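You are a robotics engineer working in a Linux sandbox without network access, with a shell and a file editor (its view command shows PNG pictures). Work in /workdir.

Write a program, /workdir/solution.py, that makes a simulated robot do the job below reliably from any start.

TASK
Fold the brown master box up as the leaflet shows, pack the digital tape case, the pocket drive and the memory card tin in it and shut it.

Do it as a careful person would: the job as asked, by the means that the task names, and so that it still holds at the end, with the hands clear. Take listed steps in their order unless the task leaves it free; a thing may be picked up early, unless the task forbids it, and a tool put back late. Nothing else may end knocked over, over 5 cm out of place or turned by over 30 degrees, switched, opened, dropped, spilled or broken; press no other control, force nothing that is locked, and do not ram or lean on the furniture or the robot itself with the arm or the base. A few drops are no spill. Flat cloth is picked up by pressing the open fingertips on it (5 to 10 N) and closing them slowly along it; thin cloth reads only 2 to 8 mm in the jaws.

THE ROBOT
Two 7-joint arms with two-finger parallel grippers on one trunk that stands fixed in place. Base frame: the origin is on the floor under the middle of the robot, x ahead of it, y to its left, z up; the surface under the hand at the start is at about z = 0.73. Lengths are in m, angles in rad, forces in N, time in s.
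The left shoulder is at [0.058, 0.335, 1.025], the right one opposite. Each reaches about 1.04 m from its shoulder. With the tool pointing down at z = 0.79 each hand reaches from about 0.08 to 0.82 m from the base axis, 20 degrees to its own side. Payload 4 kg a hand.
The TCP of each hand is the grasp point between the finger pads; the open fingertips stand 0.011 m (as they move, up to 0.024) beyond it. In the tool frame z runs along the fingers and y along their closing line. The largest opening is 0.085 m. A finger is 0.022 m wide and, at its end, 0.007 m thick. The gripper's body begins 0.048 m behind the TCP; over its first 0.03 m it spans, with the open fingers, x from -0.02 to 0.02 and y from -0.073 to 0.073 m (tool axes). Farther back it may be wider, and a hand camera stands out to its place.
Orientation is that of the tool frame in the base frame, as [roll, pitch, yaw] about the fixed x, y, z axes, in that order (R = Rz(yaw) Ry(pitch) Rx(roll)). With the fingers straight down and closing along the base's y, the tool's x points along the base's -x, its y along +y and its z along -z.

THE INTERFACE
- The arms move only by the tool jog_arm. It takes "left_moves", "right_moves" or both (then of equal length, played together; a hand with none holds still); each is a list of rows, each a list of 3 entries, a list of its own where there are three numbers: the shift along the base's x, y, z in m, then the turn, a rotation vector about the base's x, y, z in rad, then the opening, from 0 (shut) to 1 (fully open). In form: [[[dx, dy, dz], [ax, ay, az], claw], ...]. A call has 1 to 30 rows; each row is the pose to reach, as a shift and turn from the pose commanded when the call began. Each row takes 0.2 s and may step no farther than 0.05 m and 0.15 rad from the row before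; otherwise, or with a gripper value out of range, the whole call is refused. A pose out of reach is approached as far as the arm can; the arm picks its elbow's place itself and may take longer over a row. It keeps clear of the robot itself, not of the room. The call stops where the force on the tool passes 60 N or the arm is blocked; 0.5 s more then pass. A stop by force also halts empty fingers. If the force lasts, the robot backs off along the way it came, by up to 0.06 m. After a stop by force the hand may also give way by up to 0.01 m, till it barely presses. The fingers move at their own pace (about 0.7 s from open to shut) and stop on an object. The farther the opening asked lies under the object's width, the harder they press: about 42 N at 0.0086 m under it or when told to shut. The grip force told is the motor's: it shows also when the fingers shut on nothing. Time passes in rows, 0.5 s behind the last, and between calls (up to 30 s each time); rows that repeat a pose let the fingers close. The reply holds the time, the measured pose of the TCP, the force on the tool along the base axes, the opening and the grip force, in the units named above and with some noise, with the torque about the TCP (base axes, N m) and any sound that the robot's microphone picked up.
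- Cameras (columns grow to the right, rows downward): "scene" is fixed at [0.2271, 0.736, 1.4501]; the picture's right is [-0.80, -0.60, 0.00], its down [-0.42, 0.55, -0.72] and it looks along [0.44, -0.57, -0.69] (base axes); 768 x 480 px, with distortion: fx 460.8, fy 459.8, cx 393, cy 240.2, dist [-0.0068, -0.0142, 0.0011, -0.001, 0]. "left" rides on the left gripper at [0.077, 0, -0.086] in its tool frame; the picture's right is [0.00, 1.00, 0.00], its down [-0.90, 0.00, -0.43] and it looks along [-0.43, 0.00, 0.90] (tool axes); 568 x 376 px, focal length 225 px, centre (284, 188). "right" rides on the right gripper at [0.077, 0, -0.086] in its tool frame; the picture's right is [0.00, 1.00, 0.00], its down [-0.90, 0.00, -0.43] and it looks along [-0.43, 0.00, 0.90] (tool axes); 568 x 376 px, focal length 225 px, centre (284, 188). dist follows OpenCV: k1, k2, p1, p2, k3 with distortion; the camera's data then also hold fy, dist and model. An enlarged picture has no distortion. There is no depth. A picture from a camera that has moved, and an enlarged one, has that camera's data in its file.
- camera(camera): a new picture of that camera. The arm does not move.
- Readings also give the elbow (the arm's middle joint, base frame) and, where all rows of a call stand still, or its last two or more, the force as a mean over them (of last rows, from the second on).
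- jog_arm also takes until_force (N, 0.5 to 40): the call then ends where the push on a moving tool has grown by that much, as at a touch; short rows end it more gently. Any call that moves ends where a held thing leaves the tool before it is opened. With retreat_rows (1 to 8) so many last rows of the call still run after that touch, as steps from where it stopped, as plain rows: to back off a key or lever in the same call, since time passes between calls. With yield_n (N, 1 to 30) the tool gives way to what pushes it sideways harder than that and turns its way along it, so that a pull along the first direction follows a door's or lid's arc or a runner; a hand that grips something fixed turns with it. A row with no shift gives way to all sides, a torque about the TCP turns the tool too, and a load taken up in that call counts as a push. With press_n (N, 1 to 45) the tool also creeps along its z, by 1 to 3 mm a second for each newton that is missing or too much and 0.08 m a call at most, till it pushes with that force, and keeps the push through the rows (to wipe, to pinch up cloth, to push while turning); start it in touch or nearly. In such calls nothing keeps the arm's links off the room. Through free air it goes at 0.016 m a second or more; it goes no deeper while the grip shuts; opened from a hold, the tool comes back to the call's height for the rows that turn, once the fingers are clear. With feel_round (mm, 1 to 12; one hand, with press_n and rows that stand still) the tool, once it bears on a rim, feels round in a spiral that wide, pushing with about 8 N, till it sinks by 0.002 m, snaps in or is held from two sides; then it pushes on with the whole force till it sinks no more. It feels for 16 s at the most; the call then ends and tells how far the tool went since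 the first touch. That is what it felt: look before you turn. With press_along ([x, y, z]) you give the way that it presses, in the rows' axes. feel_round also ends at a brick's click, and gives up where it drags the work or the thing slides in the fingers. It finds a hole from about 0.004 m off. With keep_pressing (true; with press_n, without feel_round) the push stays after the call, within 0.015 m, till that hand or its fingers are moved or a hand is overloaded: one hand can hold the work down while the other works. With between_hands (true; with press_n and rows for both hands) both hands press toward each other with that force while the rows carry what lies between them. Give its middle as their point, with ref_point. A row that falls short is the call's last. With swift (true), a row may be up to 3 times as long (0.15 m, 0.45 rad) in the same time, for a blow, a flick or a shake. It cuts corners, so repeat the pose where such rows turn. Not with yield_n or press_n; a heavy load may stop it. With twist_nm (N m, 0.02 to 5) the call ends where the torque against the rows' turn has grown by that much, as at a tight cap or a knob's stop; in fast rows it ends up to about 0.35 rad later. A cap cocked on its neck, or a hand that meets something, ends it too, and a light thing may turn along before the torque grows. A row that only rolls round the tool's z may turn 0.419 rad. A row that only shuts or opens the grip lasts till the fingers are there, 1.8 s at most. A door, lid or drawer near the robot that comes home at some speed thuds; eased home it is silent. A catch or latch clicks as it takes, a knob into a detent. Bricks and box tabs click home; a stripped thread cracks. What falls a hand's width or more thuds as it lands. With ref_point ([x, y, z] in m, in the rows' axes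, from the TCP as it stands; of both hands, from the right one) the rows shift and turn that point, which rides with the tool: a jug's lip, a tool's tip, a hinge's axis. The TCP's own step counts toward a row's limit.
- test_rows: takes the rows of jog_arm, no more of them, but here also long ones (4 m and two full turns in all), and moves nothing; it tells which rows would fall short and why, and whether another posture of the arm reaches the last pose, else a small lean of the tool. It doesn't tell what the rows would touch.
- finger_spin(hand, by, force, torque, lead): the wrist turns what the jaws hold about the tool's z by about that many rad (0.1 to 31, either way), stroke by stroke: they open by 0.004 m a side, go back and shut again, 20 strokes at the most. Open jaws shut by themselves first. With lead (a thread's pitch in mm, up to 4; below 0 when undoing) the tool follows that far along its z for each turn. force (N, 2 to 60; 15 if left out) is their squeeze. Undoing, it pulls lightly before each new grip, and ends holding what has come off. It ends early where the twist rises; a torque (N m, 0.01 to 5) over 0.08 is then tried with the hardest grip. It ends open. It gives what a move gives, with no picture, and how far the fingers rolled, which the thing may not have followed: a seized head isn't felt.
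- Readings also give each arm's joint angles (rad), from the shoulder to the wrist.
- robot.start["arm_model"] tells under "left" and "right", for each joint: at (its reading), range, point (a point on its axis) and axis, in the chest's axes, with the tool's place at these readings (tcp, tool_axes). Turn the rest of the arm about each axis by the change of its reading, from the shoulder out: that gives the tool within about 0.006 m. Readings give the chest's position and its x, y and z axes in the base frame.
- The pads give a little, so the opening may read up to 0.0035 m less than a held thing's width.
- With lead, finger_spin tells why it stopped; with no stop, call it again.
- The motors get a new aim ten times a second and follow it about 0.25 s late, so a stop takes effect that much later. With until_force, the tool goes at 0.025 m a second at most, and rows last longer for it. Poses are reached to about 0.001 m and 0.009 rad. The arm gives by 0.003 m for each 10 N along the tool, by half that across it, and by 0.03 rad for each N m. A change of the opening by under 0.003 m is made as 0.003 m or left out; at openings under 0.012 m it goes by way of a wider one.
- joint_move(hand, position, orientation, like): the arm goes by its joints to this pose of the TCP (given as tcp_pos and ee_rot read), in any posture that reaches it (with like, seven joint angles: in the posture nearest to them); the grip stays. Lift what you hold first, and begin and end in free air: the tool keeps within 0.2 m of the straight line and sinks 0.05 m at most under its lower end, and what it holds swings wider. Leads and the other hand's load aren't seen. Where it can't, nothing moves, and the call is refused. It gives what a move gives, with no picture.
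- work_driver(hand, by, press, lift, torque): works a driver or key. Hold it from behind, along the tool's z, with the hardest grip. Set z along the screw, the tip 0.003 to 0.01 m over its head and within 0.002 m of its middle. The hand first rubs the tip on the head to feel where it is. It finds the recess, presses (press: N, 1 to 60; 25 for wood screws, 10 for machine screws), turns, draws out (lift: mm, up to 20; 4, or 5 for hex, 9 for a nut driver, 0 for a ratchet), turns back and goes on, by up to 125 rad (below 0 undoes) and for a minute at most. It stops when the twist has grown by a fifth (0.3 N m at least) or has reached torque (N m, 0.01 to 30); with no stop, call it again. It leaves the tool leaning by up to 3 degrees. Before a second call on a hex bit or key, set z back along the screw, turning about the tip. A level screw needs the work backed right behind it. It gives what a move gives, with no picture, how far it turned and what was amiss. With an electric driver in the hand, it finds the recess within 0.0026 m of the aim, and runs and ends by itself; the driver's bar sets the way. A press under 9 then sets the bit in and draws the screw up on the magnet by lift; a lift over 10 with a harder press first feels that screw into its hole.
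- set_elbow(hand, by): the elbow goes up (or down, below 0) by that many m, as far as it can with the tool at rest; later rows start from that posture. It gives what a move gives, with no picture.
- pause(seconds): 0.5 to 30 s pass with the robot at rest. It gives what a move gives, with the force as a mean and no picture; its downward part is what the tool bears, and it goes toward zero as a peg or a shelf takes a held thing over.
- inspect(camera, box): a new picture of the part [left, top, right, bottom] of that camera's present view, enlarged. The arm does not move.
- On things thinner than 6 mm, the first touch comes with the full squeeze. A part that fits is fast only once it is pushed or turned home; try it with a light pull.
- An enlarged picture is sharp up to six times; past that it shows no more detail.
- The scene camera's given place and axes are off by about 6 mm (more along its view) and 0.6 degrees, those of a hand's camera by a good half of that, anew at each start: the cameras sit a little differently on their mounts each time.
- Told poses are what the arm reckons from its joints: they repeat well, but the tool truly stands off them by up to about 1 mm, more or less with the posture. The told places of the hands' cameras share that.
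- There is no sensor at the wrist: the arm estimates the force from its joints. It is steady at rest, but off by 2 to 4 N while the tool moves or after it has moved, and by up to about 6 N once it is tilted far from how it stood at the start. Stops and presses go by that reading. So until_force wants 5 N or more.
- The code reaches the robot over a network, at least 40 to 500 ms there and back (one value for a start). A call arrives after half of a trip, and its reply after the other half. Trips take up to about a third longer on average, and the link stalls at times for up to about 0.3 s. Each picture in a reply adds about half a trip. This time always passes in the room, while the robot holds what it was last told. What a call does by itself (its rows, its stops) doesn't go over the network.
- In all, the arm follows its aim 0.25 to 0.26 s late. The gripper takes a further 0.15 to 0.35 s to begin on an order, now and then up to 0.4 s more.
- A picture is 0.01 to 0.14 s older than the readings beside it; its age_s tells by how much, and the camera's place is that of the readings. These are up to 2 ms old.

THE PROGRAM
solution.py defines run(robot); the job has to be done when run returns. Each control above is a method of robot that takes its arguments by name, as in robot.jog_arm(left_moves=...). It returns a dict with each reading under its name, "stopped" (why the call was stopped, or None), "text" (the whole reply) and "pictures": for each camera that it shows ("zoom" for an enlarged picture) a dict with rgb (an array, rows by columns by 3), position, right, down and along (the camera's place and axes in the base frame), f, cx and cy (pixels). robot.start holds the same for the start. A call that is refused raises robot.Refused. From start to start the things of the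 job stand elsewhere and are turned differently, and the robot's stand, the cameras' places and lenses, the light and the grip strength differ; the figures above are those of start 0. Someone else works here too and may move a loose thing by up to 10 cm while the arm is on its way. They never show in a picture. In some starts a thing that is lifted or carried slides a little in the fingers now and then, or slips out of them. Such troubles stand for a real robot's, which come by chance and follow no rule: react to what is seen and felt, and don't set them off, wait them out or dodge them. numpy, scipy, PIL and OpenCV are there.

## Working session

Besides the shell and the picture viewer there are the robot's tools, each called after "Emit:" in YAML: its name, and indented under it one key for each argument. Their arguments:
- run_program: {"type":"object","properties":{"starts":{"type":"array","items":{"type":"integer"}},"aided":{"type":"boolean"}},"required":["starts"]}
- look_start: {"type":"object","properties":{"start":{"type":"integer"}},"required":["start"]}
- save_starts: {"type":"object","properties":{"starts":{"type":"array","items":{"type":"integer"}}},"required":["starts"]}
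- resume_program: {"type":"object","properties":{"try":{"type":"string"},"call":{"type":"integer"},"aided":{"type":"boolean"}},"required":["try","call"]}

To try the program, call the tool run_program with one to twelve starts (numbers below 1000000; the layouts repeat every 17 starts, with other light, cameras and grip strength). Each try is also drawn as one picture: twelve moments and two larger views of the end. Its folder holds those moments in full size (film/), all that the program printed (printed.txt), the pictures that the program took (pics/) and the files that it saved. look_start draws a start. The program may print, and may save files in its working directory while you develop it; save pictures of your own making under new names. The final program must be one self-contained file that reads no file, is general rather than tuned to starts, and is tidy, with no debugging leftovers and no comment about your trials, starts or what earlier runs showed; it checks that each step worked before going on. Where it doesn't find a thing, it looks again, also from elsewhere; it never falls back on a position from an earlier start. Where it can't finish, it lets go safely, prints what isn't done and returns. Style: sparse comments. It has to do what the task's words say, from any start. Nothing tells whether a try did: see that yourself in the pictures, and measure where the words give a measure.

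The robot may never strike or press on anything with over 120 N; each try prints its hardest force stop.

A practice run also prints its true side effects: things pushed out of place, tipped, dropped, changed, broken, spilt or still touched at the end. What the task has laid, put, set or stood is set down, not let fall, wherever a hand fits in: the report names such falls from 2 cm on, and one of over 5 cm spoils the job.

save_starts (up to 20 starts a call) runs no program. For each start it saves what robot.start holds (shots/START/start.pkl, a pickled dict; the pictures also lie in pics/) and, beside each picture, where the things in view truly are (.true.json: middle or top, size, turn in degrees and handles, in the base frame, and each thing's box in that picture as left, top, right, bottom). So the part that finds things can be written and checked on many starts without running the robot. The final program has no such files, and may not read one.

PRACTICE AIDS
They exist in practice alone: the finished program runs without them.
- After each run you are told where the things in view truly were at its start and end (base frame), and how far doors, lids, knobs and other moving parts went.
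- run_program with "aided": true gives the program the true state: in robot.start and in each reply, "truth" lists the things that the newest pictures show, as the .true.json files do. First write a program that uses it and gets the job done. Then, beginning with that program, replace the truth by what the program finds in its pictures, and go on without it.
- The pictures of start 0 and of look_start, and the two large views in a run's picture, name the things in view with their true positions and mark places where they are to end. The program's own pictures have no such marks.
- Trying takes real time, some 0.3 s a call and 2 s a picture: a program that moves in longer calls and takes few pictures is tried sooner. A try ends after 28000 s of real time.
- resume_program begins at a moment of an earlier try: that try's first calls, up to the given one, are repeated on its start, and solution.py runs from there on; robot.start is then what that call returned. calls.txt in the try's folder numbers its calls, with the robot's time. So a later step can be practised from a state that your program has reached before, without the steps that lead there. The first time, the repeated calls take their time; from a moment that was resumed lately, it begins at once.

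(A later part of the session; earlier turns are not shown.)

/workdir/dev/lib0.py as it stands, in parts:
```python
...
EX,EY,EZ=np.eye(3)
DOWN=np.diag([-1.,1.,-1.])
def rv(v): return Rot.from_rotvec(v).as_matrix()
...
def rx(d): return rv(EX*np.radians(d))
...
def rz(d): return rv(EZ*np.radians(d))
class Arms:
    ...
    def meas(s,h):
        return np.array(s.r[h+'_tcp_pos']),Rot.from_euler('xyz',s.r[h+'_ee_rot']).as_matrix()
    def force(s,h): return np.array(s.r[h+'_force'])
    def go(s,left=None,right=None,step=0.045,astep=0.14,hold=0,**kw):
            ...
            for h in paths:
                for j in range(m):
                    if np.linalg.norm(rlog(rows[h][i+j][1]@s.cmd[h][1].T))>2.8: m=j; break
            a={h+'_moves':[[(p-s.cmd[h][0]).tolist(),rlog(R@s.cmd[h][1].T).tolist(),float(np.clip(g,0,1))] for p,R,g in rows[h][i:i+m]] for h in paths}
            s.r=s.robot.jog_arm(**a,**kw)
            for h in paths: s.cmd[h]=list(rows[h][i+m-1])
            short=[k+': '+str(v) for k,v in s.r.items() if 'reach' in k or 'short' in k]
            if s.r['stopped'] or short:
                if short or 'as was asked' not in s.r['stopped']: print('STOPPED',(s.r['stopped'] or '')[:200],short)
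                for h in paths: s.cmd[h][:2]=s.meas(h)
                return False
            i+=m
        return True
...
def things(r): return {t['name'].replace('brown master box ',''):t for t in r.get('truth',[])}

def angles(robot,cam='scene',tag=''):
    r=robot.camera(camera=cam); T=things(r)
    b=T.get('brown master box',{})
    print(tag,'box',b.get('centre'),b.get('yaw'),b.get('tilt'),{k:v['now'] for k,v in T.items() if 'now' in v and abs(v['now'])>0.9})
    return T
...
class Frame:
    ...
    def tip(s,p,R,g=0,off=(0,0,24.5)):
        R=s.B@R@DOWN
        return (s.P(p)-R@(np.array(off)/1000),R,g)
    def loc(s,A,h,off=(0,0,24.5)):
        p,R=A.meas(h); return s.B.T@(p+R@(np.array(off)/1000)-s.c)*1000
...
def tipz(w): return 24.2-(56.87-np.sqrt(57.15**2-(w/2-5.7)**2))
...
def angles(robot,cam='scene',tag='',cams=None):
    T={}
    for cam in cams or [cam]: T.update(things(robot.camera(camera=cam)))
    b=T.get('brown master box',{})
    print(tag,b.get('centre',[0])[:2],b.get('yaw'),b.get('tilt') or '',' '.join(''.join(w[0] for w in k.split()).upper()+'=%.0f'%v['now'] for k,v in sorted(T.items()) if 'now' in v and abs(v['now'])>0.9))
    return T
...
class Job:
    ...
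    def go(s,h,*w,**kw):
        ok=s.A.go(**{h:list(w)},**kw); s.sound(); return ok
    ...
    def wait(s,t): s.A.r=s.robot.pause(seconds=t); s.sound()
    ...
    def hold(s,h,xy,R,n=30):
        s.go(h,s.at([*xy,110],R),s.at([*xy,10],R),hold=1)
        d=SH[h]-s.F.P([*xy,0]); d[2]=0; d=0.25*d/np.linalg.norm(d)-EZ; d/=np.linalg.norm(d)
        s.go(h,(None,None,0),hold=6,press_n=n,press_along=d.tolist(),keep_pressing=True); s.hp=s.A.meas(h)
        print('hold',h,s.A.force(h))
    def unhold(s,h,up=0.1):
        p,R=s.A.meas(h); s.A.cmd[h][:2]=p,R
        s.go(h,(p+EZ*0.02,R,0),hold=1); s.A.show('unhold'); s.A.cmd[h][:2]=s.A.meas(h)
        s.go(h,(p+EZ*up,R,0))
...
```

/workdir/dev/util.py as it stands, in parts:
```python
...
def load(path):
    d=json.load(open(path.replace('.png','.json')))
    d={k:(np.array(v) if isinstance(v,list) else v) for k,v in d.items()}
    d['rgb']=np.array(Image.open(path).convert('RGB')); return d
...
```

```bash
cd /workdir; cat >> dev/lib1.py <<'E'
LPIV={'back wall':(0,86.5),'lid':(0,140),'left lid wing':(-91.5,221.3),'right lid wing':(91.5,221.3),'lid flap':(0,301.5)}
def lframe(T,old):
    ks=[k for k in LPIV if k in T]
    if len(ks)<2: return old
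    P=np.array([T[k]['pivot'][:2] for k in ks]); Q=np.array([LPIV[k] for k in ks])/1000
    p=P-P.mean(0); q=Q-Q.mean(0); yaw=np.degrees(np.arctan2((q[:,0]*p[:,1]-q[:,1]*p[:,0]).sum(),(p*q).sum()))
    if len(ks)<3: yaw=old.yaw
    return Frame(P.mean(0)-rz(yaw)[:2,:2]@Q.mean(0),yaw)
class LidJob(Job):
    def look(s,cams,tag=''):
        s.T=angles(s.robot,tag=tag,cams=cams); s.F=lframe(s.T,getattr(s,'F',Frame((0.518,0.187),0)))
    def wing(s,h,o,e,L,top,yaw,w=68,tilt=6,k=9,hold=6,t2=6,w2=30):
        o=np.array([*o,0.]); e=np.array([*e,0.]); A=s.A
        RR=lambda t: rv(np.cross(EZ,e)*np.radians(t))@rz(yaw)
        fin=np.sign((RR(tilt)@DOWN@EY)@e); O=(0,fin*w/2,tipz(w))
        at=lambda r,z,t=tilt,w=w: s.at(o+e*r+EZ*z,RR(t),w,fin)
        cs=lambda a:(np.cos(np.radians(a)),np.sin(np.radians(a)))
        s.go(h,at(L+10,90),hold=1); s.look([h],'fold'); print(s.F.c,s.F.yaw)
        s.go(h,at(L+8,8),hold=1)
        s.go(h,at(L+8,-4),until_force=5); z0=s.F.loc(A,h,O)[2]
        def arc(a,k):
            c,n=cs(a); f=np.interp(a,[45,90],[0,1])
            return at((L-k)*c+1.5*n*f,z0*(1-f)+f*(1.5-1.5*c)+(L-k)*n,np.interp(a,[80,150],[tilt,t2]),np.interp(a,[70,120],[w,w2]))
        if z0>-3:
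            s.go(h,at(L+3,z0),at(L-k,z0-0.5),step=0.005); f=A.force(h)
            s.go(h,*[arc(a,k) for a in range(4,41,4)]); print('hook z0 %.1f'%z0,f,A.force(h))
            s.go(h,at(L+2,26),at(L+8,15),at(L+8,z0+2),at(L+8,z0+0.2),step=0.02); s.look([h],'rest')
        s.go(h,at(L+3,z0),at(L-k,z0),step=0.005)
        s.go(h,*[arc(a,k) for a in list(range(5,top,6))+[top]],hold=1)
        print('end',A.force(h)); s.wait(hold); s.look([h],'bent')
        s.go(h,*[arc(a,k) for a in range(top-10,90,-10)],at(22,L-6,tilt,w2+20),at(22,L+35,tilt,w2+20)); s.look([h],'free')
E
cat > dev/e16.py <<'E'
def run(robot):
    J=LidJob(robot); A=J.A; s=J; h='left'
    A.cmd['right'][2]=0
    s.go(h,s.at([0,200,260],rx(-25)@rz(200),40),s.at([0,330,200],rz(270),40)); s.look([h],'over')
    s.go('right',s.at([0,-100,260],rx(35),0),s.at([0,100,200],rx(35),0))
    s.hold('right',(0,185),rx(35)); s.wait(0.5)
    s.wing(h,(91.5,250),(1,0),46,165,270)
    s.wing(h,(-91.5,250),(-1,0),46,165,270,t2=20)
    s.go(h,s.at([0,330,130],rz(225),50))
    s.wing(h,(0,301),(0,1),46.5,165,180,t2=30)
    s.wait(0.5)
E
cat dev/lib0.py dev/lib1.py dev/e16.py > solution.py
```

```text
(no output)
```

Emit:
resume_program:
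  try: "033_start1"
  call: 189
  aided: true

```text
start 1: the program ran to its end; ended at 415 s after 49 calls; force stops 0; side effects: masterbox lid is still touched; picture: runs/034_start1/film.png
truly, at the start (base frame, m): brown master box middle [0.62, 0.192, 0.731], turned 1.0 degrees; digital tape case middle [0.686, -0.133, 0.747], turned -92.0 degrees; brown master box inside top [0.62, 0.193, 0.733], turned 1.0 degrees; pocket drive middle [0.598, -0.129, 0.747], turned -92.0 degrees; memory card tin middle [0.51, -0.125, 0.747], turned -92.0 degrees; brown master box left side middle [0.497, 0.189, 0.731], turned to 0.0 degrees (shut 90.0, open 0.0); brown master box left back ear middle [0.495, 0.302, 0.731], turned to 0.0 degrees (shut 90.0, open 0.0); brown master box left front ear middle [0.499, 0.077, 0.731], turned to -0.0 degrees (shut 90.0, open 0.0); brown master box back wall middle [0.618, 0.305, 0.731], turned to -0.0 degrees (shut 90.0, open 0.0); brown master box front wall middle [0.622, 0.078, 0.731], turned to -0.0 degrees (shut 90.0, open 0.0); masters board middle [0.598, -0.129, 0.734], turned -92.0 degrees; brown master box wall top middle [0.623, 0.049, 0.731], turned to -0.0 degrees (shut 90.0, open 0.0); brown master box left lid wing middle [0.504, 0.414, 0.731], turned to 0.0 degrees (shut 90.0, open 0.0); brown master box inner wall middle [0.623, 0.019, 0.731], turned to -0.0 degrees (shut 90.0, open 0.0); brown master box right side middle [0.743, 0.194, 0.731], turned to 0.0 degrees (shut 90.0, open 0.0); brown master box lid middle [0.616, 0.413, 0.731], turned to 0.0 degrees (shut 90.0, open 0.0)
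truly, at the end (base frame, m): brown master box middle [0.521, 0.188, 0.778], turned -9.0 degrees; digital tape case middle [0.686, -0.133, 0.747], turned -92.0 degrees; pocket drive middle [0.598, -0.129, 0.747], turned -92.0 degrees; memory card tin middle [0.51, -0.125, 0.747], turned -92.0 degrees; brown master box lid middle [0.553, 0.393, 0.731], turned to 0.0 degrees (shut 90.0, open 0.0); brown master box back wall middle [0.536, 0.286, 0.731], turned to 32.4 degrees (shut 90.0, open 0.0); brown master box lid flap middle [0.565, 0.47, 0.753], turned to 98.2 degrees (shut 90.0, open 0.0); brown master box left back ear middle [0.467, 0.284, 0.754], turned to 83.9 degrees (shut 90.0, open 0.0); brown master box right back ear middle [0.601, 0.264, 0.754], turned to 83.9 degrees (shut 90.0, open 0.0); brown master box right lid wing middle [0.642, 0.383, 0.752], turned to 95.1 degrees (shut 90.0, open 0.0); brown master box left lid wing middle [0.445, 0.413, 0.743], turned to 33.6 degrees (shut 90.0, open 0.0); brown master box left side middle [0.427, 0.217, 0.8], turned to 88.9 degrees (shut 90.0, open 0.0); brown master box right side middle [0.619, 0.187, 0.8], turned to 88.9 degrees (shut 90.0, open 0.0); brown master box wall top middle [0.515, 0.146, 0.868], turned to 81.1 degrees (shut 90.0, open 0.0); brown master box front wall middle [0.512, 0.129, 0.847], turned to 89.5 degrees (shut 90.0, open 0.0); orange record cloth middle [0.778, 0.713, 0.75], its own corners [[0.765, 0.705, 0.731], [0.705, 0.641, 0.736], [0.845, 0.65, 0.731], [0.82, 0.788, 0.731]], 29% lying open
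truly, parts that move: brown master box left side turns from 90 (shut) to 0 (open) degrees: 0 at the start, 0 to 89 on the way, 88.9 at the end; brown master box left back ear turns from 90 (shut) to 0 (open) degrees: 0 at the start, 0 to 89.3 on the way, 83.9 at the end; brown master box left front ear turns from 90 (shut) to 0 (open) degrees: -0 at the start, -0 to 90 on the way, 89.6 at the end; brown master box back wall turns from 90 (shut) to 0 (open) degrees: -0 at the start, -0 to 85.6 on the way, 32.4 at the end; brown master box front wall turns from 90 (shut) to 0 (open) degrees: -0 at the start, -0 to 90.5 on the way, 89.5 at the end; brown master box wall top turns from 90 (shut) to 0 (open) degrees: -0 at the start, -0 to 83.9 on the way, 81.1 at the end; brown master box left lid wing turns from 90 (shut) to 0 (open) degrees: 0 at the start, 0 to 33.6 on the way, 33.6 at the end; brown master box inner wall turns from 90 (shut) to 0 (open) degrees: -0 at the start, -0 to 98 on the way, 98 at the end
start [0.518, 0.201] 0.0 34 BW=35 FW=90 IW=98 LBE=84 LFE=90 LS=89 RBE=84 RFE=90 RS=89 WT=81
over [0.518, 0.201] 0.0 34 BW=35 FW=90 LBE=84 RBE=84 RS=89 WT=81
hold right [-3.7 -0.4 27.1]
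fold [0.518, 0.202] 0.0 34 BW=34 FW=90 RBE=84 RS=89 WT=81
[0.5 0.2 0.7] -0.3262514494476969
hook z0 -0.6 [12.9 -0.3  0.2] [10.5 -0.3  3.4]
rest [0.518, 0.202] 0.0 34 BW=34 FW=90 RBE=84 RLW=13 RS=89 WT=81
end [ 1.1 -0.2  6. ]
bent [0.518, 0.202] 0.0 34 BW=34 FW=90 LBE=84 RBE=84 RLW=161 RS=89 WT=81
free [0.518, 0.202] 0.0 34 BW=34 FW=90 RBE=84 RLW=95 RS=89 WT=81
fold [0.518, 0.202] 0.0 34 BW=34 FW=90 LBE=84 LS=89 RBE=84 RLW=95 RS=89 WT=81
[0.5 0.2 0.7] -0.3262514494476969
STOPPED stopped in row 3 (left hand): the held thing left the tool; the commanded pose is now the measured one []
end [-1.4  0.5 -1.4]
bent [0.518, 0.202] 0.0 34 BW=34 FW=90 LLW=7 RBE=84 RLW=95 RS=89 WT=81
free [0.522, 0.188] -9.0 32 BW=32 FW=90 LBE=84 LLW=34 LS=89 RBE=84 RLW=95 RS=89 WT=81
fold [0.522, 0.188] -9.0 32 BW=32 FW=90 LBE=84 LLW=34 LS=89 RBE=84 RLW=95 RS=89 WT=81
[0.5 0.2 0.7] -8.745768367427472
hook z0 0.1 [3.  8.6 1. ] [1.8 8.9 1.3]
rest [0.521, 0.188] -9.0 32 BW=32 FW=90 LLW=34 LF=12 RBE=84 RLW=95 RS=89 WT=81
end [1.3 1.3 5.7]
bent [0.521, 0.188] -9.0 32 BW=32 FW=90 LBE=84 LLW=34 LS=89 LF=166 RBE=84 RLW=95 RS=89 WT=81
free [0.521, 0.188] -9.0 32 BW=32 FW=90 LBE=84 LLW=34 LS=89 LF=98 RBE=84 RLW=95 RS=89 WT=81
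```

```bash
cd /workdir; python - <<'E'
s=open('dev/lib0.py').read()
s=s.replace("""                if short or 'as was asked'""","""                if 'left the tool' in (s.r['stopped'] or ''):
                    import re
                    for h in paths: s.cmd[h][:2]=s.meas(h)
                    print('(held left)'); i+=max(0,int(re.search(r'row (\\d+)',s.r['stopped']).group(1))-1); continue
                if short or 'as was asked'""")
open('dev/lib0.py','w').write(s)
s=open('dev/lib1.py').read()
s=s.replace("""        s.go(h,at(L+3,z0),at(L-k,z0),step=0.005)
        s.go(h,*[arc(a,k) for a in list(range(5,top,6))+[top]],hold=1)
        print('end',A.force(h)); s.wait(hold); s.look([h],'bent')
        s.go(h,*[arc(a,k) for a in range(top-10,90,-10)],at(22,L-6,tilt""","""        else: z0=-1.5
        s.go(h,at(L+3,z0),at(L-k,z0),step=0.005)
        s.go(h,*[arc(a,k) for a in list(range(5,top,6))+[top]],hold=1)
        print('end',A.force(h)); s.wait(hold); s.look([h],'bent')
        s.go(h,*[arc(a,k) for a in range(top-10,90,-10)],at(22,L-6,tilt""").replace("; print(s.F.c,s.F.yaw)","")
open('dev/lib1.py','w').write(s)
E
cat > dev/e17.py <<'E'
def run(robot):
    J=LidJob(robot); A=J.A; s=J; h='left'
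    A.cmd['right'][2]=0
    s.go(h,s.at([0,200,260],rx(-25)@rz(200),40),s.at([0,330,200],rz(270),40)); s.look([h],'over')
    s.go('right',s.at([0,-100,260],rx(35),0),s.at([0,100,200],rx(35),0))
    s.hold('right',(0,185),rx(35)); s.wait(0.5)
    s.wing(h,(91.5,250),(1,0),46,168,270)
    s.wing(h,(-91.5,250),(-1,0),46,168,270,t2=20)
    s.go(h,s.at([0,330,130],rz(225),50))
    s.wing(h,(0,301),(0,1),46.5,165,180,t2=30)
    s.unhold('right',0.2); s.go('right',s.at([0,-100,260],rx(35),0),s.at([0,-330,220],rx(0),0))
    o=np.array([0,86.5,1.5])
    def at(a,w,z=27,dz=0,dy=0):
        R=rx(-a); return s.F.tip(o+R@(np.array([0,-83.3,z])-o)+EZ*dz+EY*dy,R@rz(180),w/85,(0,0,tipz(9)))
    s.go(h,s.at([0,200,220],rx(-20)@rz(180),40),at(33,40,100),hold=1); s.look([h],'before')
    s.go(h,at(33,40)); s.go(h,at(33,4),hold=3)
    s.go(h,*[at(a,4) for a in np.linspace(33,0,8)[1:]],hold=1); s.look([h],'down')
    s.go(h,at(0,4,dz=1,dy=-100),step=0.02,hold=1); s.go(h,at(0,4,dy=-100),at(0,30,dy=-100),hold=3); s.go(h,at(0,30,100,dy=-100),at(0,30,250,dy=150))
    s.look([h,'scene'],'end')
    s.wait(0.5)
E
cat dev/lib0.py dev/lib1.py dev/e17.py > solution.py
python - <<'E'
import json,glob,numpy as np
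for s in range(17):
    T={}
    for f in glob.glob(f'shots/{s}/**/*.true.json',recursive=True):
        d=json.load(open(f)); d=d if isinstance(d,list) else d.get('things',d)
        for t in d: T[t['name']]=t
    print(s,' '.join('%s(%.2f,%.2f) y%4.0f d%.2f|'%(k[:3],*T[k]['centre'][:2],T[k]['yaw'],np.hypot(T[k]['centre'][0]-.058,T[k]['centre'][1]+.335)) for k in ('digital tape case','pocket drive','memory card tin') if k in T))
E
```

```text
0 dig(0.70,-0.06) y  86 d0.69| poc(0.78,-0.07) y  86 d0.77| mem(0.87,-0.08) y  86 d0.85|
1 dig(0.69,-0.13) y -92 d0.66| poc(0.60,-0.13) y -92 d0.58| mem(0.51,-0.12) y -92 d0.50|
2 dig(0.42,-0.22) y  90 d0.38| poc(0.51,-0.22) y  90 d0.46| mem(0.60,-0.22) y  90 d0.55|
3 dig(0.49,-0.07) y  85 d0.51| poc(0.58,-0.08) y  85 d0.58| mem(0.67,-0.08) y  85 d0.66|
4 dig(0.65,-0.19) y  81 d0.61| poc(0.73,-0.20) y  81 d0.69| mem(0.82,-0.21) y  81 d0.77|
5 dig(0.53,-0.24) y-169 d0.48| poc(0.51,-0.15) y-169 d0.49| mem(0.50,-0.07) y-169 d0.52|
6 dig(0.52,-0.10) y  88 d0.52| poc(0.61,-0.10) y  88 d0.60| mem(0.70,-0.10) y  88 d0.68|
7 dig(0.59,-0.18) y  89 d0.56| poc(0.68,-0.18) y  89 d0.64| mem(0.77,-0.18) y  89 d0.73|
8 dig(0.68,-0.14) y -82 d0.65| poc(0.59,-0.16) y -82 d0.56| mem(0.51,-0.17) y -82 d0.48|
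9 dig(0.85,-0.02) y -74 d0.85| poc(0.77,-0.05) y -74 d0.76| mem(0.68,-0.07) y -74 d0.68|
10 dig(0.57,-0.20) y-171 d0.53| poc(0.56,-0.11) y-171 d0.55| mem(0.55,-0.02) y-171 d0.58|
11 dig(0.77,-0.20) y -93 d0.72| poc(0.68,-0.19) y -93 d0.64| mem(0.59,-0.19) y -93 d0.56|
12 dig(0.75,-0.08) y -87 d0.74| poc(0.67,-0.09) y -87 d0.66| mem(0.58,-0.09) y -87 d0.57|
13 dig(0.78,-0.19) y -86 d0.74| poc(0.70,-0.19) y -86 d0.65| mem(0.61,-0.20) y -86 d0.57|
14 dig(0.57,-0.06) y  95 d0.58| poc(0.66,-0.06) y  95 d0.66| mem(0.75,-0.05) y  95 d0.75|
15 dig(0.69,-0.07) y-106 d0.68| poc(0.60,-0.05) y-106 d0.61| mem(0.52,-0.02) y-106 d0.55|
16 dig(0.58,-0.15) y 100 d0.56| poc(0.67,-0.13) y 100 d0.64| mem(0.76,-0.12) y 100 d0.73|
```

Emit:
resume_program:
  try: "033_start1"
  call: 189
  aided: true

```text
start 1: the program ran to its end; ended at 448 s after 63 calls; force stops 0; side effects: none; picture: runs/035_start1/film.png
truly, at the start (base frame, m): brown master box middle [0.62, 0.192, 0.731], turned 1.0 degrees; digital tape case middle [0.686, -0.133, 0.747], turned -92.0 degrees; brown master box inside top [0.62, 0.193, 0.733], turned 1.0 degrees; pocket drive middle [0.598, -0.129, 0.747], turned -92.0 degrees; memory card tin middle [0.51, -0.125, 0.747], turned -92.0 degrees; brown master box left side middle [0.497, 0.189, 0.731], turned to 0.0 degrees (shut 90.0, open 0.0); brown master box left back ear middle [0.495, 0.302, 0.731], turned to 0.0 degrees (shut 90.0, open 0.0); brown master box left front ear middle [0.499, 0.077, 0.731], turned to -0.0 degrees (shut 90.0, open 0.0); brown master box back wall middle [0.618, 0.305, 0.731], turned to -0.0 degrees (shut 90.0, open 0.0); brown master box front wall middle [0.622, 0.078, 0.731], turned to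 -0.0 degrees (shut 90.0, open 0.0); masters board middle [0.598, -0.129, 0.734], turned -92.0 degrees; brown master box wall top middle [0.623, 0.049, 0.731], turned to -0.0 degrees (shut 90.0, open 0.0); brown master box left lid wing middle [0.504, 0.414, 0.731], turned to 0.0 degrees (shut 90.0, open 0.0); brown master box inner wall middle [0.623, 0.019, 0.731], turned to -0.0 degrees (shut 90.0, open 0.0); brown master box right side middle [0.743, 0.194, 0.731], turned to 0.0 degrees (shut 90.0, open 0.0); brown master box lid middle [0.616, 0.413, 0.731], turned to 0.0 degrees (shut 90.0, open 0.0)
truly, at the end (base frame, m): brown master box middle [0.519, 0.081, 0.731], turned -1.0 degrees; digital tape case middle [0.686, -0.133, 0.747], turned -92.0 degrees; brown master box inside top [0.519, 0.082, 0.733], turned -1.0 degrees; pocket drive middle [0.598, -0.129, 0.747], turned -92.0 degrees; memory card tin middle [0.51, -0.125, 0.747], turned -92.0 degrees; brown master box lid flap middle [0.521, 0.335, 0.865], turned to 98.1 degrees (shut 90.0, open 0.0); brown master box left lid wing middle [0.432, 0.273, 0.823], turned to 99.0 degrees (shut 90.0, open 0.0); brown master box lid middle [0.521, 0.28, 0.804], turned to -0.8 degrees (shut 90.0, open 0.0); brown master box right lid wing middle [0.61, 0.272, 0.823], turned to 97.7 degrees (shut 90.0, open 0.0); brown master box wall top middle [0.518, -0.003, 0.785], turned to 79.3 degrees (shut 90.0, open 0.0); masters board middle [0.598, -0.129, 0.734], turned -92.0 degrees; brown master box front wall middle [0.518, -0.006, 0.758], turned to 89.6 degrees (shut 90.0, open 0.0); brown master box inner wall middle [0.518, 0.001, 0.76], turned to 99.7 degrees (shut 90.0, open 0.0); brown master box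 back wall middle [0.52, 0.19, 0.746], turned to 33.3 degrees (shut 90.0, open 0.0); brown master box right front ear middle [0.586, -0.003, 0.759], turned to 89.6 degrees (shut 90.0, open 0.0); brown master box left back ear middle [0.452, 0.167, 0.759], turned to 84.0 degrees (shut 90.0, open 0.0)
truly, parts that move: brown master box left side turns from 90 (shut) to 0 (open) degrees: 0 at the start, 0 to 89 on the way, 88.9 at the end; brown master box left back ear turns from 90 (shut) to 0 (open) degrees: 0 at the start, 0 to 84.3 on the way, 84 at the end; brown master box left front ear turns from 90 (shut) to 0 (open) degrees: -0 at the start, -0 to -0 on the way, -0 at the end; brown master box back wall turns from 90 (shut) to 0 (open) degrees: -0 at the start, -0 to 34.6 on the way, 33.3 at the end; brown master box front wall turns from 90 (shut) to 0 (open) degrees: -0 at the start, -0 to 89.7 on the way, 89.6 at the end; brown master box wall top turns from 90 (shut) to 0 (open) degrees: -0 at the start, -0 to 81.1 on the way, 79.3 at the end; brown master box left lid wing turns from 90 (shut) to 0 (open) degrees: 0 at the start, 0 to 166.9 on the way, 99 at the end; brown master box inner wall turns from 90 (shut) to 0 (open) degrees: -0 at the start, -0 to 99.7 on the way, 99.7 at the end
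start [0.518, 0.201] 0.0 34 BW=35 FW=90 IW=98 LBE=84 LS=89 RBE=84 RFE=90 RS=89 WT=81
over [0.518, 0.201] 0.0 34 BW=35 FW=90 LBE=84 RBE=84 RS=89 WT=81
hold right [-4.   0.2 27.2]
fold [0.518, 0.201] 0.0 34 BW=34 FW=90 RBE=84 RS=89 WT=81
hook z0 -0.2 [13.7 -0.1  1.6] [11.4  0.5  2.5]
rest [0.518, 0.201] 0.0 34 BW=34 FW=90 RBE=84 RLW=14 RS=89 WT=81
end [ 2.1 -1.4  6.3]
bent [0.518, 0.201] 0.0 34 BW=34 FW=90 LBE=84 RBE=84 RLW=165 RS=89 WT=81
free [0.518, 0.201] 0.0 34 BW=34 FW=90 RBE=84 RLW=98 RS=89 WT=81
fold [0.518, 0.201] 0.0 34 BW=34 FW=90 LBE=84 LS=89 RBE=84 RLW=98 RS=89 WT=81
end [-0.9 -0.9  5.8]
bent [0.518, 0.201] 0.0 34 BW=34 FW=90 LLW=167 RBE=84 RLW=98 RS=89 WT=81
free [0.518, 0.201] 0.0 34 BW=34 FW=90 LBE=84 LLW=99 LS=89 RBE=84 RLW=98 RS=89 WT=81
fold [0.518, 0.201] 0.0 34 BW=34 FW=90 LBE=84 LLW=99 LS=89 RBE=84 RLW=98 RS=89 WT=81
hook z0 0.3 [1.7 9.9 0.9] [ 0.7 10.9  2.2]
rest [0.518, 0.201] 0.0 34 BW=34 FW=90 LLW=99 LF=12 RBE=84 RLW=98 RS=89 WT=81
end [1.7 2.6 4.5]
bent [0.518, 0.201] 0.0 34 BW=34 FW=90 LBE=84 LLW=99 LS=89 LF=166 RBE=84 RLW=98 RS=89 WT=81
free [0.518, 0.201] 0.0 34 BW=34 FW=90 LBE=84 LLW=99 LS=89 LF=98 RBE=84 RLW=98 RS=89 WT=81
before [0.517, 0.198] 0.0 33 BW=34 FW=90 IW=98 LBE=84 LS=89 RBE=84 RLW=98 RS=89 WT=81
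down [0.518, 0.185] -1.0  BW=33 FW=90 IW=99 LBE=84 LS=89 RBE=84 RFE=90 RS=89 WT=81
end [0.519, 0.081] -1.0  BW=33 FW=90 IW=100 LBE=84 LLW=99 LF=98 RFE=90 RLW=98 WT=79
```

```bash
cd /workdir; tail -1 runs/035_start1/calls.txt; cat > dev/e18.py <<'E'
def run(robot):
    J=Job(robot); A=J.A; s=J; h='right'
    s.F=Frame((0.519,0.081),-0.7)
    s.go('left',s.at([0,330,260],rz(225),0),s.at([0,400,230],rz(270),0))
    for name,wd,xy,yaw in (('pocket drive',48,(0,50),0),('digital tape case',56,(-28,-20),-90),('memory card tin',40,(40,-22),-90)):
        T=things(robot.camera(camera='scene')); T.update(things(robot.camera(camera='right'))); t=T[name]
        G=Frame(t['centre'],(t['yaw']+180)%180-180)
        s.go(h,G.tip([0,0,150],np.eye(3),(wd+22)/85,(0,0,tipz(wd))),G.tip([0,0,40],np.eye(3),(wd+22)/85,(0,0,tipz(wd))))
        s.go(h,G.tip([0,0,12],np.eye(3),(wd+22)/85,(0,0,tipz(wd))),step=0.015,hold=1)
        s.go(h,(None,None,(wd-5)/85),hold=3); print(name,A.r['right_gripper_width'],A.r['right_grasp_force']); s.wait(0.5); f0=A.force(h)
        g=(wd-5)/85
        s.go(h,G.tip([0,0,110],np.eye(3),g,(0,0,tipz(wd))),hold=1); s.wait(1); print('weight',A.force(h))
        at=lambda z,g: s.F.tip([*xy,z],rz(yaw),g,(0,0,tipz(wd)))
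        s.go(h,at(110,g),hold=1); s.go(h,at(14,g),step=0.025,hold=1); s.look([h],'in')
        s.go(h,at(2,g),until_force=5); print(s.F.loc(A,h,(0,0,tipz(wd))))
        s.go(h,(None,None,(wd+8)/85),hold=3); s.go(h,at(120,(wd+8)/85),step=0.03)
    s.look([h]); print({k:np.round(s.F.B.T@(np.array(v['centre'])-s.F.c)*1000).tolist() for k,v in s.T.items() if 'now' not in v})
    s.wait(0.5)
E
cat dev/lib0.py dev/lib1.py dev/e18.py > solution.py
```

```text
252 448.2 s pause
```

Emit:
resume_program:
  try: "035_start1"
  call: 252
  aided: true

```text
start 1: the program crashed; ended at 521 s after 47 calls; force stops 0; side effects: none; picture: runs/036_start1/film.png
truly, at the start (base frame, m): brown master box middle [0.62, 0.192, 0.731], turned 1.0 degrees; digital tape case middle [0.686, -0.133, 0.747], turned -92.0 degrees; brown master box inside top [0.62, 0.193, 0.733], turned 1.0 degrees; pocket drive middle [0.598, -0.129, 0.747], turned -92.0 degrees; memory card tin middle [0.51, -0.125, 0.747], turned -92.0 degrees; brown master box left side middle [0.497, 0.189, 0.731], turned to 0.0 degrees (shut 90.0, open 0.0); brown master box left back ear middle [0.495, 0.302, 0.731], turned to 0.0 degrees (shut 90.0, open 0.0); brown master box left front ear middle [0.499, 0.077, 0.731], turned to -0.0 degrees (shut 90.0, open 0.0); brown master box back wall middle [0.618, 0.305, 0.731], turned to -0.0 degrees (shut 90.0, open 0.0); brown master box front wall middle [0.622, 0.078, 0.731], turned to -0.0 degrees (shut 90.0, open 0.0); masters board middle [0.598, -0.129, 0.734], turned -92.0 degrees; brown master box wall top middle [0.623, 0.049, 0.731], turned to -0.0 degrees (shut 90.0, open 0.0); brown master box left lid wing middle [0.504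, 0.414, 0.731], turned to 0.0 degrees (shut 90.0, open 0.0); brown master box inner wall middle [0.623, 0.019, 0.731], turned to -0.0 degrees (shut 90.0, open 0.0); brown master box right side middle [0.743, 0.194, 0.731], turned to 0.0 degrees (shut 90.0, open 0.0); brown master box lid middle [0.616, 0.413, 0.731], turned to 0.0 degrees (shut 90.0, open 0.0)
truly, at the end (base frame, m): brown master box middle [0.519, 0.081, 0.731], turned -1.0 degrees; digital tape case middle [0.491, 0.061, 0.741], turned -91.0 degrees; brown master box inside top [0.519, 0.082, 0.733], turned -1.0 degrees; pocket drive middle [0.519, 0.13, 0.741], turned -1.0 degrees; memory card tin middle [0.558, 0.058, 0.741], turned -90.0 degrees; brown master box wall top middle [0.518, -0.003, 0.785], turned to 79.3 degrees (shut 90.0, open 0.0); brown master box right side middle [0.616, 0.08, 0.758], turned to 88.9 degrees (shut 90.0, open 0.0); brown master box right front ear middle [0.586, -0.003, 0.759], turned to 89.6 degrees (shut 90.0, open 0.0); brown master box inner wall middle [0.518, 0.001, 0.76], turned to 99.7 degrees (shut 90.0, open 0.0); brown master box front wall middle [0.518, -0.006, 0.758], turned to 89.6 degrees (shut 90.0, open 0.0); brown master box right back ear middle [0.587, 0.166, 0.759], turned to 84.0 degrees (shut 90.0, open 0.0); brown master box left side middle [0.422, 0.081, 0.758], turned to 88.9 degrees (shut 90.0, open 0.0); brown master box back wall middle [0.52, 0.19, 0.746], turned to 33.3 degrees (shut 90.0, open 0.0); brown master box lid flap middle [0.521, 0.335, 0.865], turned to 98.1 degrees (shut 90.0, open 0.0); brown master box left back ear middle [0.452, 0.167, 0.759], turned to 84.0 degrees (shut 90.0, open 0.0); brown master box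 right lid wing middle [0.61, 0.272, 0.823], turned to 97.7 degrees (shut 90.0, open 0.0)
truly, parts that move: brown master box left side turns from 90 (shut) to 0 (open) degrees: 0 at the start, 0 to 89 on the way, 88.9 at the end; brown master box left back ear turns from 90 (shut) to 0 (open) degrees: 0 at the start, 0 to 84.3 on the way, 84 at the end; brown master box left front ear turns from 90 (shut) to 0 (open) degrees: -0 at the start, -0 to 89.6 on the way, 89.6 at the end; brown master box back wall turns from 90 (shut) to 0 (open) degrees: -0 at the start, -0 to 34.6 on the way, 33.3 at the end; brown master box front wall turns from 90 (shut) to 0 (open) degrees: -0 at the start, -0 to 89.7 on the way, 89.6 at the end; brown master box wall top turns from 90 (shut) to 0 (open) degrees: -0 at the start, -0 to 81.1 on the way, 79.3 at the end; brown master box left lid wing turns from 90 (shut) to 0 (open) degrees: 0 at the start, 0 to 166.9 on the way, 99 at the end; brown master box inner wall turns from 90 (shut) to 0 (open) degrees: -0 at the start, -0 to 99.7 on the way, 99.7 at the end
start [0.519, 0.081] -1.0  BW=33 FW=90 IW=100 LBE=84 LLW=99 LF=98 RFE=90 RLW=98 WT=79
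pocket drive 0.048 20.9
weight [-0.3 -0.1 -0.9]
in [0.519, 0.081] -1.0  BW=33 FW=90 IW=100 LBE=84 LS=89 RBE=84 RFE=90 RLW=98 RS=89 WT=79
[-0.1 49.3  7.4]
digital tape case 0.056 18.9
weight [ 0.4  0.6 -0.7]
in [0.519, 0.081] -1.0  BW=33 FW=90 IW=100 LBE=84 LS=89 LF=98 RBE=84 RFE=90 RS=89 WT=79
[-27.  -19.7   6.2]
memory card tin 0.04 21.2
weight [ 1.2  0.1 -0.3]
in [0.519, 0.081] -1.0  BW=33 FW=90 IW=100 LBE=84 LS=89 LF=98 RBE=84 RFE=90 RS=89 WT=79
[ 39.5 -21.8   5.7]
 [0.519, 0.081] -1.0  BW=33 FW=90 IW=100 LBE=84 LS=89 LF=98 RBE=84 RFE=90 RLW=98 RS=89 WT=79
Traceback (most recent call last):
  File "solution.py", line 335, in run
    s.look([h]); print({k:np.round(s.F.B.T@(np.array(v['centre'])-s.F.c)*1000).tolist() for k,v in s.T.items() if 'now' not in v})
                                                     ~^^^^^^^^^^
KeyError: 'centre'
```

```bash
cd /workdir; tail -1 runs/036_start1/calls.txt; cat > dev/e19.py <<'E'
def run(robot):
    J=Job(robot); A=J.A; s=J; h='left'
    s.F=Frame((0.519,0.081),-0.7)
    R=rx(40)
    s.go('right',s.at([0,-100,170],rz(-45)@rx(20),0),s.at([0,-100,110],R,0),s.at([0,-83,63],R,0,-1.0,0),hold=1)
    s.go('right',(None,None,0),hold=6,press_n=10,press_along=[0,0,-1],keep_pressing=True); print(A.force('right'),s.F.loc(A,'right'))
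    w=50
    def at(y,z): return s.at([0,y,z],rz(270),w,0,-11)
    def arc(b,l):
        b,t=np.radians(b),np.radians(b+l); u=np.array([np.cos(t),np.sin(t)]); n=np.array([u[1],-u[0]])
        E=np.array([86.5,1.5])+54*np.array([np.cos(b),np.sin(b)])+162*u+1.5*n
        return at(*(E-(np.array([0,25]) if t<np.pi/2 else 25*u)))
    s.go(h,at(290,220),at(290,95),at(272,95),hold=1); s.look([h],'set')
    tot=[33,60,90,120,150,180]; bw=[33,50,65,77,85,90]
    P=lambda t:(np.interp(t,tot,bw),t-np.interp(t,tot,bw))
    for t0,t1 in ((33,60),(60,90),(90,120),(120,140),(140,155)):
        s.go(h,*[arc(*P(t)) for t in np.linspace(t0,t1,7)[1:]],hold=1); print(A.force(h)); s.look(['right'],str(t1))
    s.sync('right'); s.go('right',s.at([0,-95,70],R,0),s.at([0,-170,100],R,0),step=0.02)
    s.wait(0.5)
    for t0,t1 in ((155,163),(163,168),(168,174),(174,180)):
        s.go(h,*[arc(*P(t)) for t in np.linspace(t0,t1,4)[1:]],hold=1); print(A.force(h)); s.look(['right'],str(t1))
    s.go(h,at(-52,50),step=0.004,hold=2); print(A.force(h)); s.wait(6); s.look(['right','scene'],'pressed')
    s.go(h,at(-52,65),step=0.004,hold=2); s.look(['right'],'up 8')
    s.go(h,at(-52,90),step=0.006,hold=2); s.look(['right'],'up 30')
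    s.go(h,at(-30,230),step=0.02,hold=2); s.wait(3); s.look(['right','scene'],'free')
E
cat dev/lib0.py dev/lib1.py dev/e19.py > solution.py
```

```text
299 520.7 s camera
```

Emit:
resume_program:
  try: "036_start1"
  call: 298
  aided: true

```text
start 1: the program ran to its end; ended at 574 s after 39 calls; force stops 0; side effects: none; picture: runs/037_start1/film.png
truly, at the start (base frame, m): brown master box middle [0.62, 0.192, 0.731], turned 1.0 degrees; digital tape case middle [0.686, -0.133, 0.747], turned -92.0 degrees; brown master box inside top [0.62, 0.193, 0.733], turned 1.0 degrees; pocket drive middle [0.598, -0.129, 0.747], turned -92.0 degrees; memory card tin middle [0.51, -0.125, 0.747], turned -92.0 degrees; brown master box left side middle [0.497, 0.189, 0.731], turned to 0.0 degrees (shut 90.0, open 0.0); brown master box left back ear middle [0.495, 0.302, 0.731], turned to 0.0 degrees (shut 90.0, open 0.0); brown master box left front ear middle [0.499, 0.077, 0.731], turned to -0.0 degrees (shut 90.0, open 0.0); brown master box back wall middle [0.618, 0.305, 0.731], turned to -0.0 degrees (shut 90.0, open 0.0); brown master box front wall middle [0.622, 0.078, 0.731], turned to -0.0 degrees (shut 90.0, open 0.0); masters board middle [0.598, -0.129, 0.734], turned -92.0 degrees; brown master box wall top middle [0.623, 0.049, 0.731], turned to -0.0 degrees (shut 90.0, open 0.0); brown master box left lid wing middle [0.504, 0.414, 0.731], turned to 0.0 degrees (shut 90.0, open 0.0); brown master box inner wall middle [0.623, 0.019, 0.731], turned to -0.0 degrees (shut 90.0, open 0.0); brown master box right side middle [0.743, 0.194, 0.731], turned to 0.0 degrees (shut 90.0, open 0.0); brown master box lid middle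 [0.616, 0.413, 0.731], turned to 0.0 degrees (shut 90.0, open 0.0)
truly, at the end (base frame, m): brown master box middle [0.519, 0.081, 0.731], turned 0.0 degrees; digital tape case middle [0.492, 0.061, 0.741], turned -91.0 degrees; brown master box inside top [0.519, 0.083, 0.733], turned 0.0 degrees; pocket drive middle [0.519, 0.13, 0.741], turned -1.0 degrees; memory card tin middle [0.558, 0.059, 0.741], turned -90.0 degrees; brown master box lid flap middle [0.52, 0.139, 0.921], turned to 97.9 degrees (shut 90.0, open 0.0); brown master box wall top middle [0.518, -0.002, 0.785], turned to 79.3 degrees (shut 90.0, open 0.0); brown master box front wall middle [0.518, -0.006, 0.758], turned to 89.6 degrees (shut 90.0, open 0.0); brown master box inner wall middle [0.518, 0.001, 0.76], turned to 99.8 degrees (shut 90.0, open 0.0); masters board middle [0.598, -0.129, 0.734], turned -92.0 degrees; brown master box lid middle [0.52, 0.181, 0.851], turned to 55.0 degrees (shut 90.0, open 0.0); brown master box right lid wing middle [0.609, 0.159, 0.849], turned to 97.7 degrees (shut 90.0, open 0.0); brown master box left lid wing middle [0.431, 0.161, 0.849], turned to 98.9 degrees (shut 90.0, open 0.0); brown master box left side middle [0.422, 0.082, 0.758], turned to 89.5 degrees (shut 90.0, open 0.0); brown master box right side middle [0.616, 0.08, 0.758], turned to 89.5 degrees (shut 90.0, open 0.0); brown master box right back ear middle [0.587, 0.165, 0.758], turned to 86.8 degrees (shut 90.0, open 0.0)
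truly, parts that move: brown master box left side turns from 90 (shut) to 0 (open) degrees: 0 at the start, 0 to 89.5 on the way, 89.5 at the end; brown master box left back ear turns from 90 (shut) to 0 (open) degrees: 0 at the start, 0 to 84 on the way, 84 at the end; brown master box left front ear turns from 90 (shut) to 0 (open) degrees: -0 at the start, -0 to -0 on the way, -0 at the end; brown master box back wall turns from 90 (shut) to 0 (open) degrees: -0 at the start, -0 to 90.5 on the way, 50 at the end; brown master box front wall turns from 90 (shut) to 0 (open) degrees: -0 at the start, -0 to 90 on the way, 89.6 at the end; brown master box wall top turns from 90 (shut) to 0 (open) degrees: -0 at the start, -0 to 79.3 on the way, 79.3 at the end; brown master box left lid wing turns from 90 (shut) to 0 (open) degrees: 0 at the start, 0 to 99 on the way, 98.9 at the end; brown master box inner wall turns from 90 (shut) to 0 (open) degrees: -0 at the start, -0 to 99.8 on the way, 99.8 at the end
start [0.519, 0.081] -1.0  BW=33 FW=90 IW=100 LBE=84 LS=89 LF=98 RBE=84 RFE=90 RLW=98 RS=89 WT=79
[-2.4 -2.  10.2] [  1.1 -81.8  57.1]
set [0.519, 0.081] 0.0  BW=33 FW=90 IW=100 LLW=99 LS=89 LF=98 RLW=98 RS=89 WT=79
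[0.1 0.8 0.7]
60 [0.519, 0.081] 0.0  BW=56 FW=90 IW=100 LLW=99 LS=89 L=2 LF=98 RLW=98 RS=89 WT=79
[1.2 0.7 1.4]
90 [0.519, 0.081] 0.0  BW=80 FW=90 IW=100 LLW=99 LS=89 L=6 LF=98 RLW=98 RS=89 WT=79
[1.4 1.  1.6]
120 [0.519, 0.081] 0.0  BW=90 FW=90 IW=100 LLW=99 LS=89 L=25 LF=98 RLW=98 RS=89 WT=79
[0.  0.9 2.8]
140 [0.519, 0.081] 0.0  BW=90 FW=90 IW=100 LLW=99 LS=89 L=47 LF=98 RLW=98 RS=89 WT=79
[0.4 0.5 2.6]
155 [0.519, 0.081] 0.0  BW=90 FW=90 IW=100 LLW=99 LS=89 L=63 LF=98 RLW=98 RS=89 WT=79
[ 0.4 -0.2  2.5]
163 [0.519, 0.081] 0.0  BW=90 FW=90 IW=100 LLW=99 LS=89 L=72 LF=98 RLW=98 RS=89 WT=79
[0.2 0.4 2.8]
168 [0.519, 0.081] 0.0  BW=90 FW=90 IW=100 LLW=99 LS=89 L=77 LF=98 RLW=98 RS=89 WT=79
[0.1 0.7 3.1]
174 [0.519, 0.081] 0.0  BW=90 FW=90 IW=100 LLW=99 LS=89 L=83 LF=98 RLW=98 RS=89 WT=79
[ 0.8 -0.1  3.1]
180 [0.519, 0.081] 0.0  BW=90 FW=90 IW=100 LLW=99 LS=89 L=89 LF=98 RLW=98 RS=89 WT=79
[0.9 0.1 4.4]
pressed [0.519, 0.081] 0.0  BW=90 FW=90 IW=100 LLW=99 LS=90 L=92 LF=98 RLW=98 RS=90 WT=79
up 8 [0.519, 0.081] 0.0  BW=89 FW=90 IW=100 LLW=99 LS=90 L=87 LF=98 RLW=98 RS=90 WT=79
up 30 [0.519, 0.081] 0.0  BW=86 FW=90 IW=100 LLW=99 LS=90 L=80 LF=98 RLW=98 RS=90 WT=79
free [0.519, 0.081] 0.0  FW=90 IW=100 LLW=99 LS=90 L=55 LF=98 RBE=87 RLW=98 RS=90 WT=79
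```

```bash
cd /workdir
cat >> dev/lib1.py <<'E'
def _pack(s):
    h='right'; A=s.A; robot=s.robot
    for name,wd,xy,yaw in (('pocket drive',48,(0,50),0),('digital tape case',56,(-28,-20),-90),('memory card tin',40,(40,-22),-90)):
        T=things(robot.camera(camera='scene')); T.update(things(robot.camera(camera='right'))); t=T[name]
        G=Frame(t['centre'],(t['yaw']+180)%180-180); O=(0,0,tipz(wd)); g=(wd-5)/85
        s.go(h,G.tip([0,0,150],np.eye(3),(wd+22)/85,O),G.tip([0,0,40],np.eye(3),(wd+22)/85,O))
        s.go(h,G.tip([0,0,12],np.eye(3),(wd+22)/85,O),step=0.015,hold=1)
        s.go(h,(None,None,g),hold=3)
        at=lambda z,g: s.F.tip([*xy,z],rz(yaw),g,O)
        s.go(h,G.tip([0,0,110],np.eye(3),g,O),at(110,g),hold=1); s.go(h,at(14,g),step=0.025,hold=1)
        s.go(h,at(2,g),until_force=5)
        s.go(h,(None,None,(wd+8)/85),hold=3); s.go(h,at(120,(wd+8)/85),step=0.03)
Job.pack=_pack
E
cat > dev/e20.py <<'E'
def run(robot):
    import sys,io
    out=sys.stdout; sys.stdout=io.StringIO()
    J=LidJob(robot); A=J.A; s=J; h='left'
    A.cmd['right'][2]=0
    s.go(h,s.at([0,200,260],rx(-25)@rz(200),40),s.at([0,330,200],rz(270),40)); s.look([h],'over')
    s.go('right',s.at([0,-100,260],rx(35),0),s.at([0,100,200],rx(35),0))
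    s.hold('right',(0,185),rx(35)); s.wait(0.5)
    s.wing(h,(91.5,250),(1,0),46,158,270)
    s.wing(h,(-91.5,250),(-1,0),46,157,270,t2=20)
    s.go(h,s.at([0,330,130],rz(225),50))
    s.wing(h,(0,301),(0,1),46.5,100,180,t2=30,hold=1,w2=68)
    s.unhold('right',0.2); s.go('right',s.at([0,-100,260],rx(35),0),s.at([0,-330,220],rx(0),0))
    o=np.array([0,86.5,1.5])
    def at(a,w,z=27,dz=0,dy=0):
        R=rx(-a); return s.F.tip(o+R@(np.array([0,-83.3,z])-o)+EZ*dz+EY*dy,R@rz(180),w/85,(0,0,tipz(9)))
    s.go(h,s.at([0,200,220],rx(-20)@rz(180),40),at(33,40,100),hold=1); s.look([h],'before')
    s.go(h,at(33,40)); s.go(h,at(33,4),hold=3)
    s.go(h,*[at(a,4) for a in np.linspace(33,0,8)[1:]],hold=1); s.look([h],'down')
    s.go(h,at(0,4,dz=1,dy=-100),step=0.02,hold=1); s.go(h,at(0,4,dy=-100),at(0,30,dy=-100),hold=3); s.go(h,at(0,30,100,dy=-100),at(0,30,250,dy=150))
    sys.stdout=out
    J.__class__=Job; s.look([h,'scene'],'end')
    s.go('left',s.at([0,330,260],rz(180),0),s.at([0,400,230],rz(180),0))
    s.pack()
    s.go('right',s.at([0,-100,170],rz(-45)@rx(20),0),s.at([0,-100,110],rx(40),0)); s.look(['right','scene'],'packed')
    s.wait(0.5)
E
cat dev/lib0.py dev/lib1.py dev/e20.py > solution.py
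```

```text
(no output)
```

Emit:
resume_program:
  try: "033_start1"
  call: 189
  aided: true

```text
start 1: the program ran to its end; ended at 496 s after 97 calls; force stops 0; side effects: none; picture: runs/038_start1/film.png
truly, at the start (base frame, m): brown master box middle [0.62, 0.192, 0.731], turned 1.0 degrees; digital tape case middle [0.686, -0.133, 0.747], turned -92.0 degrees; brown master box inside top [0.62, 0.193, 0.733], turned 1.0 degrees; pocket drive middle [0.598, -0.129, 0.747], turned -92.0 degrees; memory card tin middle [0.51, -0.125, 0.747], turned -92.0 degrees; brown master box left side middle [0.497, 0.189, 0.731], turned to 0.0 degrees (shut 90.0, open 0.0); brown master box left back ear middle [0.495, 0.302, 0.731], turned to 0.0 degrees (shut 90.0, open 0.0); brown master box left front ear middle [0.499, 0.077, 0.731], turned to -0.0 degrees (shut 90.0, open 0.0); brown master box back wall middle [0.618, 0.305, 0.731], turned to -0.0 degrees (shut 90.0, open 0.0); brown master box front wall middle [0.622, 0.078, 0.731], turned to -0.0 degrees (shut 90.0, open 0.0); masters board middle [0.598, -0.129, 0.734], turned -92.0 degrees; brown master box wall top middle [0.623, 0.049, 0.731], turned to -0.0 degrees (shut 90.0, open 0.0); brown master box left lid wing middle [0.504, 0.414, 0.731], turned to 0.0 degrees (shut 90.0, open 0.0); brown master box inner wall middle [0.623, 0.019, 0.731], turned to -0.0 degrees (shut 90.0, open 0.0); brown master box right side middle [0.743, 0.194, 0.731], turned to 0.0 degrees (shut 90.0, open 0.0); brown master box lid middle [0.616, 0.413, 0.731], turned to 0.0 degrees (shut 90.0, open 0.0)
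truly, at the end (base frame, m): brown master box middle [0.517, 0.079, 0.731], turned 0.0 degrees; digital tape case middle [0.489, 0.059, 0.741], turned -90.0 degrees; brown master box inside top [0.517, 0.081, 0.733], turned 0.0 degrees; pocket drive middle [0.519, 0.13, 0.741], turned 0.0 degrees; memory card tin middle [0.557, 0.057, 0.741], turned -91.0 degrees; brown master box wall top middle [0.517, -0.004, 0.785], turned to 79.4 degrees (shut 90.0, open 0.0); brown master box front wall middle [0.517, -0.008, 0.758], turned to 89.6 degrees (shut 90.0, open 0.0); brown master box inner wall middle [0.517, -0.001, 0.76], turned to 99.7 degrees (shut 90.0, open 0.0); brown master box right front ear middle [0.585, -0.005, 0.759], turned to 89.6 degrees (shut 90.0, open 0.0); brown master box lid flap middle [0.519, 0.35, 0.87], turned to 52.4 degrees (shut 90.0, open 0.0); masters board middle [0.598, -0.129, 0.734], turned -92.0 degrees; brown master box left side middle [0.42, 0.08, 0.758], turned to 88.9 degrees (shut 90.0, open 0.0); brown master box right side middle [0.614, 0.078, 0.758], turned to 88.9 degrees (shut 90.0, open 0.0); brown master box left back ear middle [0.45, 0.166, 0.759], turned to 84.0 degrees (shut 90.0, open 0.0); brown master box right back ear middle [0.586, 0.165, 0.759], turned to 84.0 degrees (shut 90.0, open 0.0); brown master box back wall middle [0.518, 0.188, 0.746], turned to 33.2 degrees (shut 90.0, open 0.0)
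truly, parts that move: brown master box left side turns from 90 (shut) to 0 (open) degrees: 0 at the start, 0 to 89 on the way, 88.9 at the end; brown master box left back ear turns from 90 (shut) to 0 (open) degrees: 0 at the start, 0 to 84.3 on the way, 84 at the end; brown master box left front ear turns from 90 (shut) to 0 (open) degrees: -0 at the start, -0 to 89.6 on the way, 89.6 at the end; brown master box back wall turns from 90 (shut) to 0 (open) degrees: -0 at the start, -0 to 34.6 on the way, 33.2 at the end; brown master box front wall turns from 90 (shut) to 0 (open) degrees: -0 at the start, -0 to 89.6 on the way, 89.6 at the end; brown master box wall top turns from 90 (shut) to 0 (open) degrees: -0 at the start, -0 to 81.1 on the way, 79.4 at the end; brown master box left lid wing turns from 90 (shut) to 0 (open) degrees: 0 at the start, 0 to 155.6 on the way, 91.9 at the end; brown master box inner wall turns from 90 (shut) to 0 (open) degrees: -0 at the start, -0 to 99.7 on the way, 99.7 at the end
end [0.517, 0.079] 0.0  BW=33 FW=90 IW=100 LLW=92 LF=52 RBE=84 RFE=90 RLW=91 WT=79
packed [0.517, 0.079] 0.0  BW=33 FW=90 IW=100 LBE=84 LS=89 LF=52 RBE=84 RFE=90 RS=89 WT=79
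```

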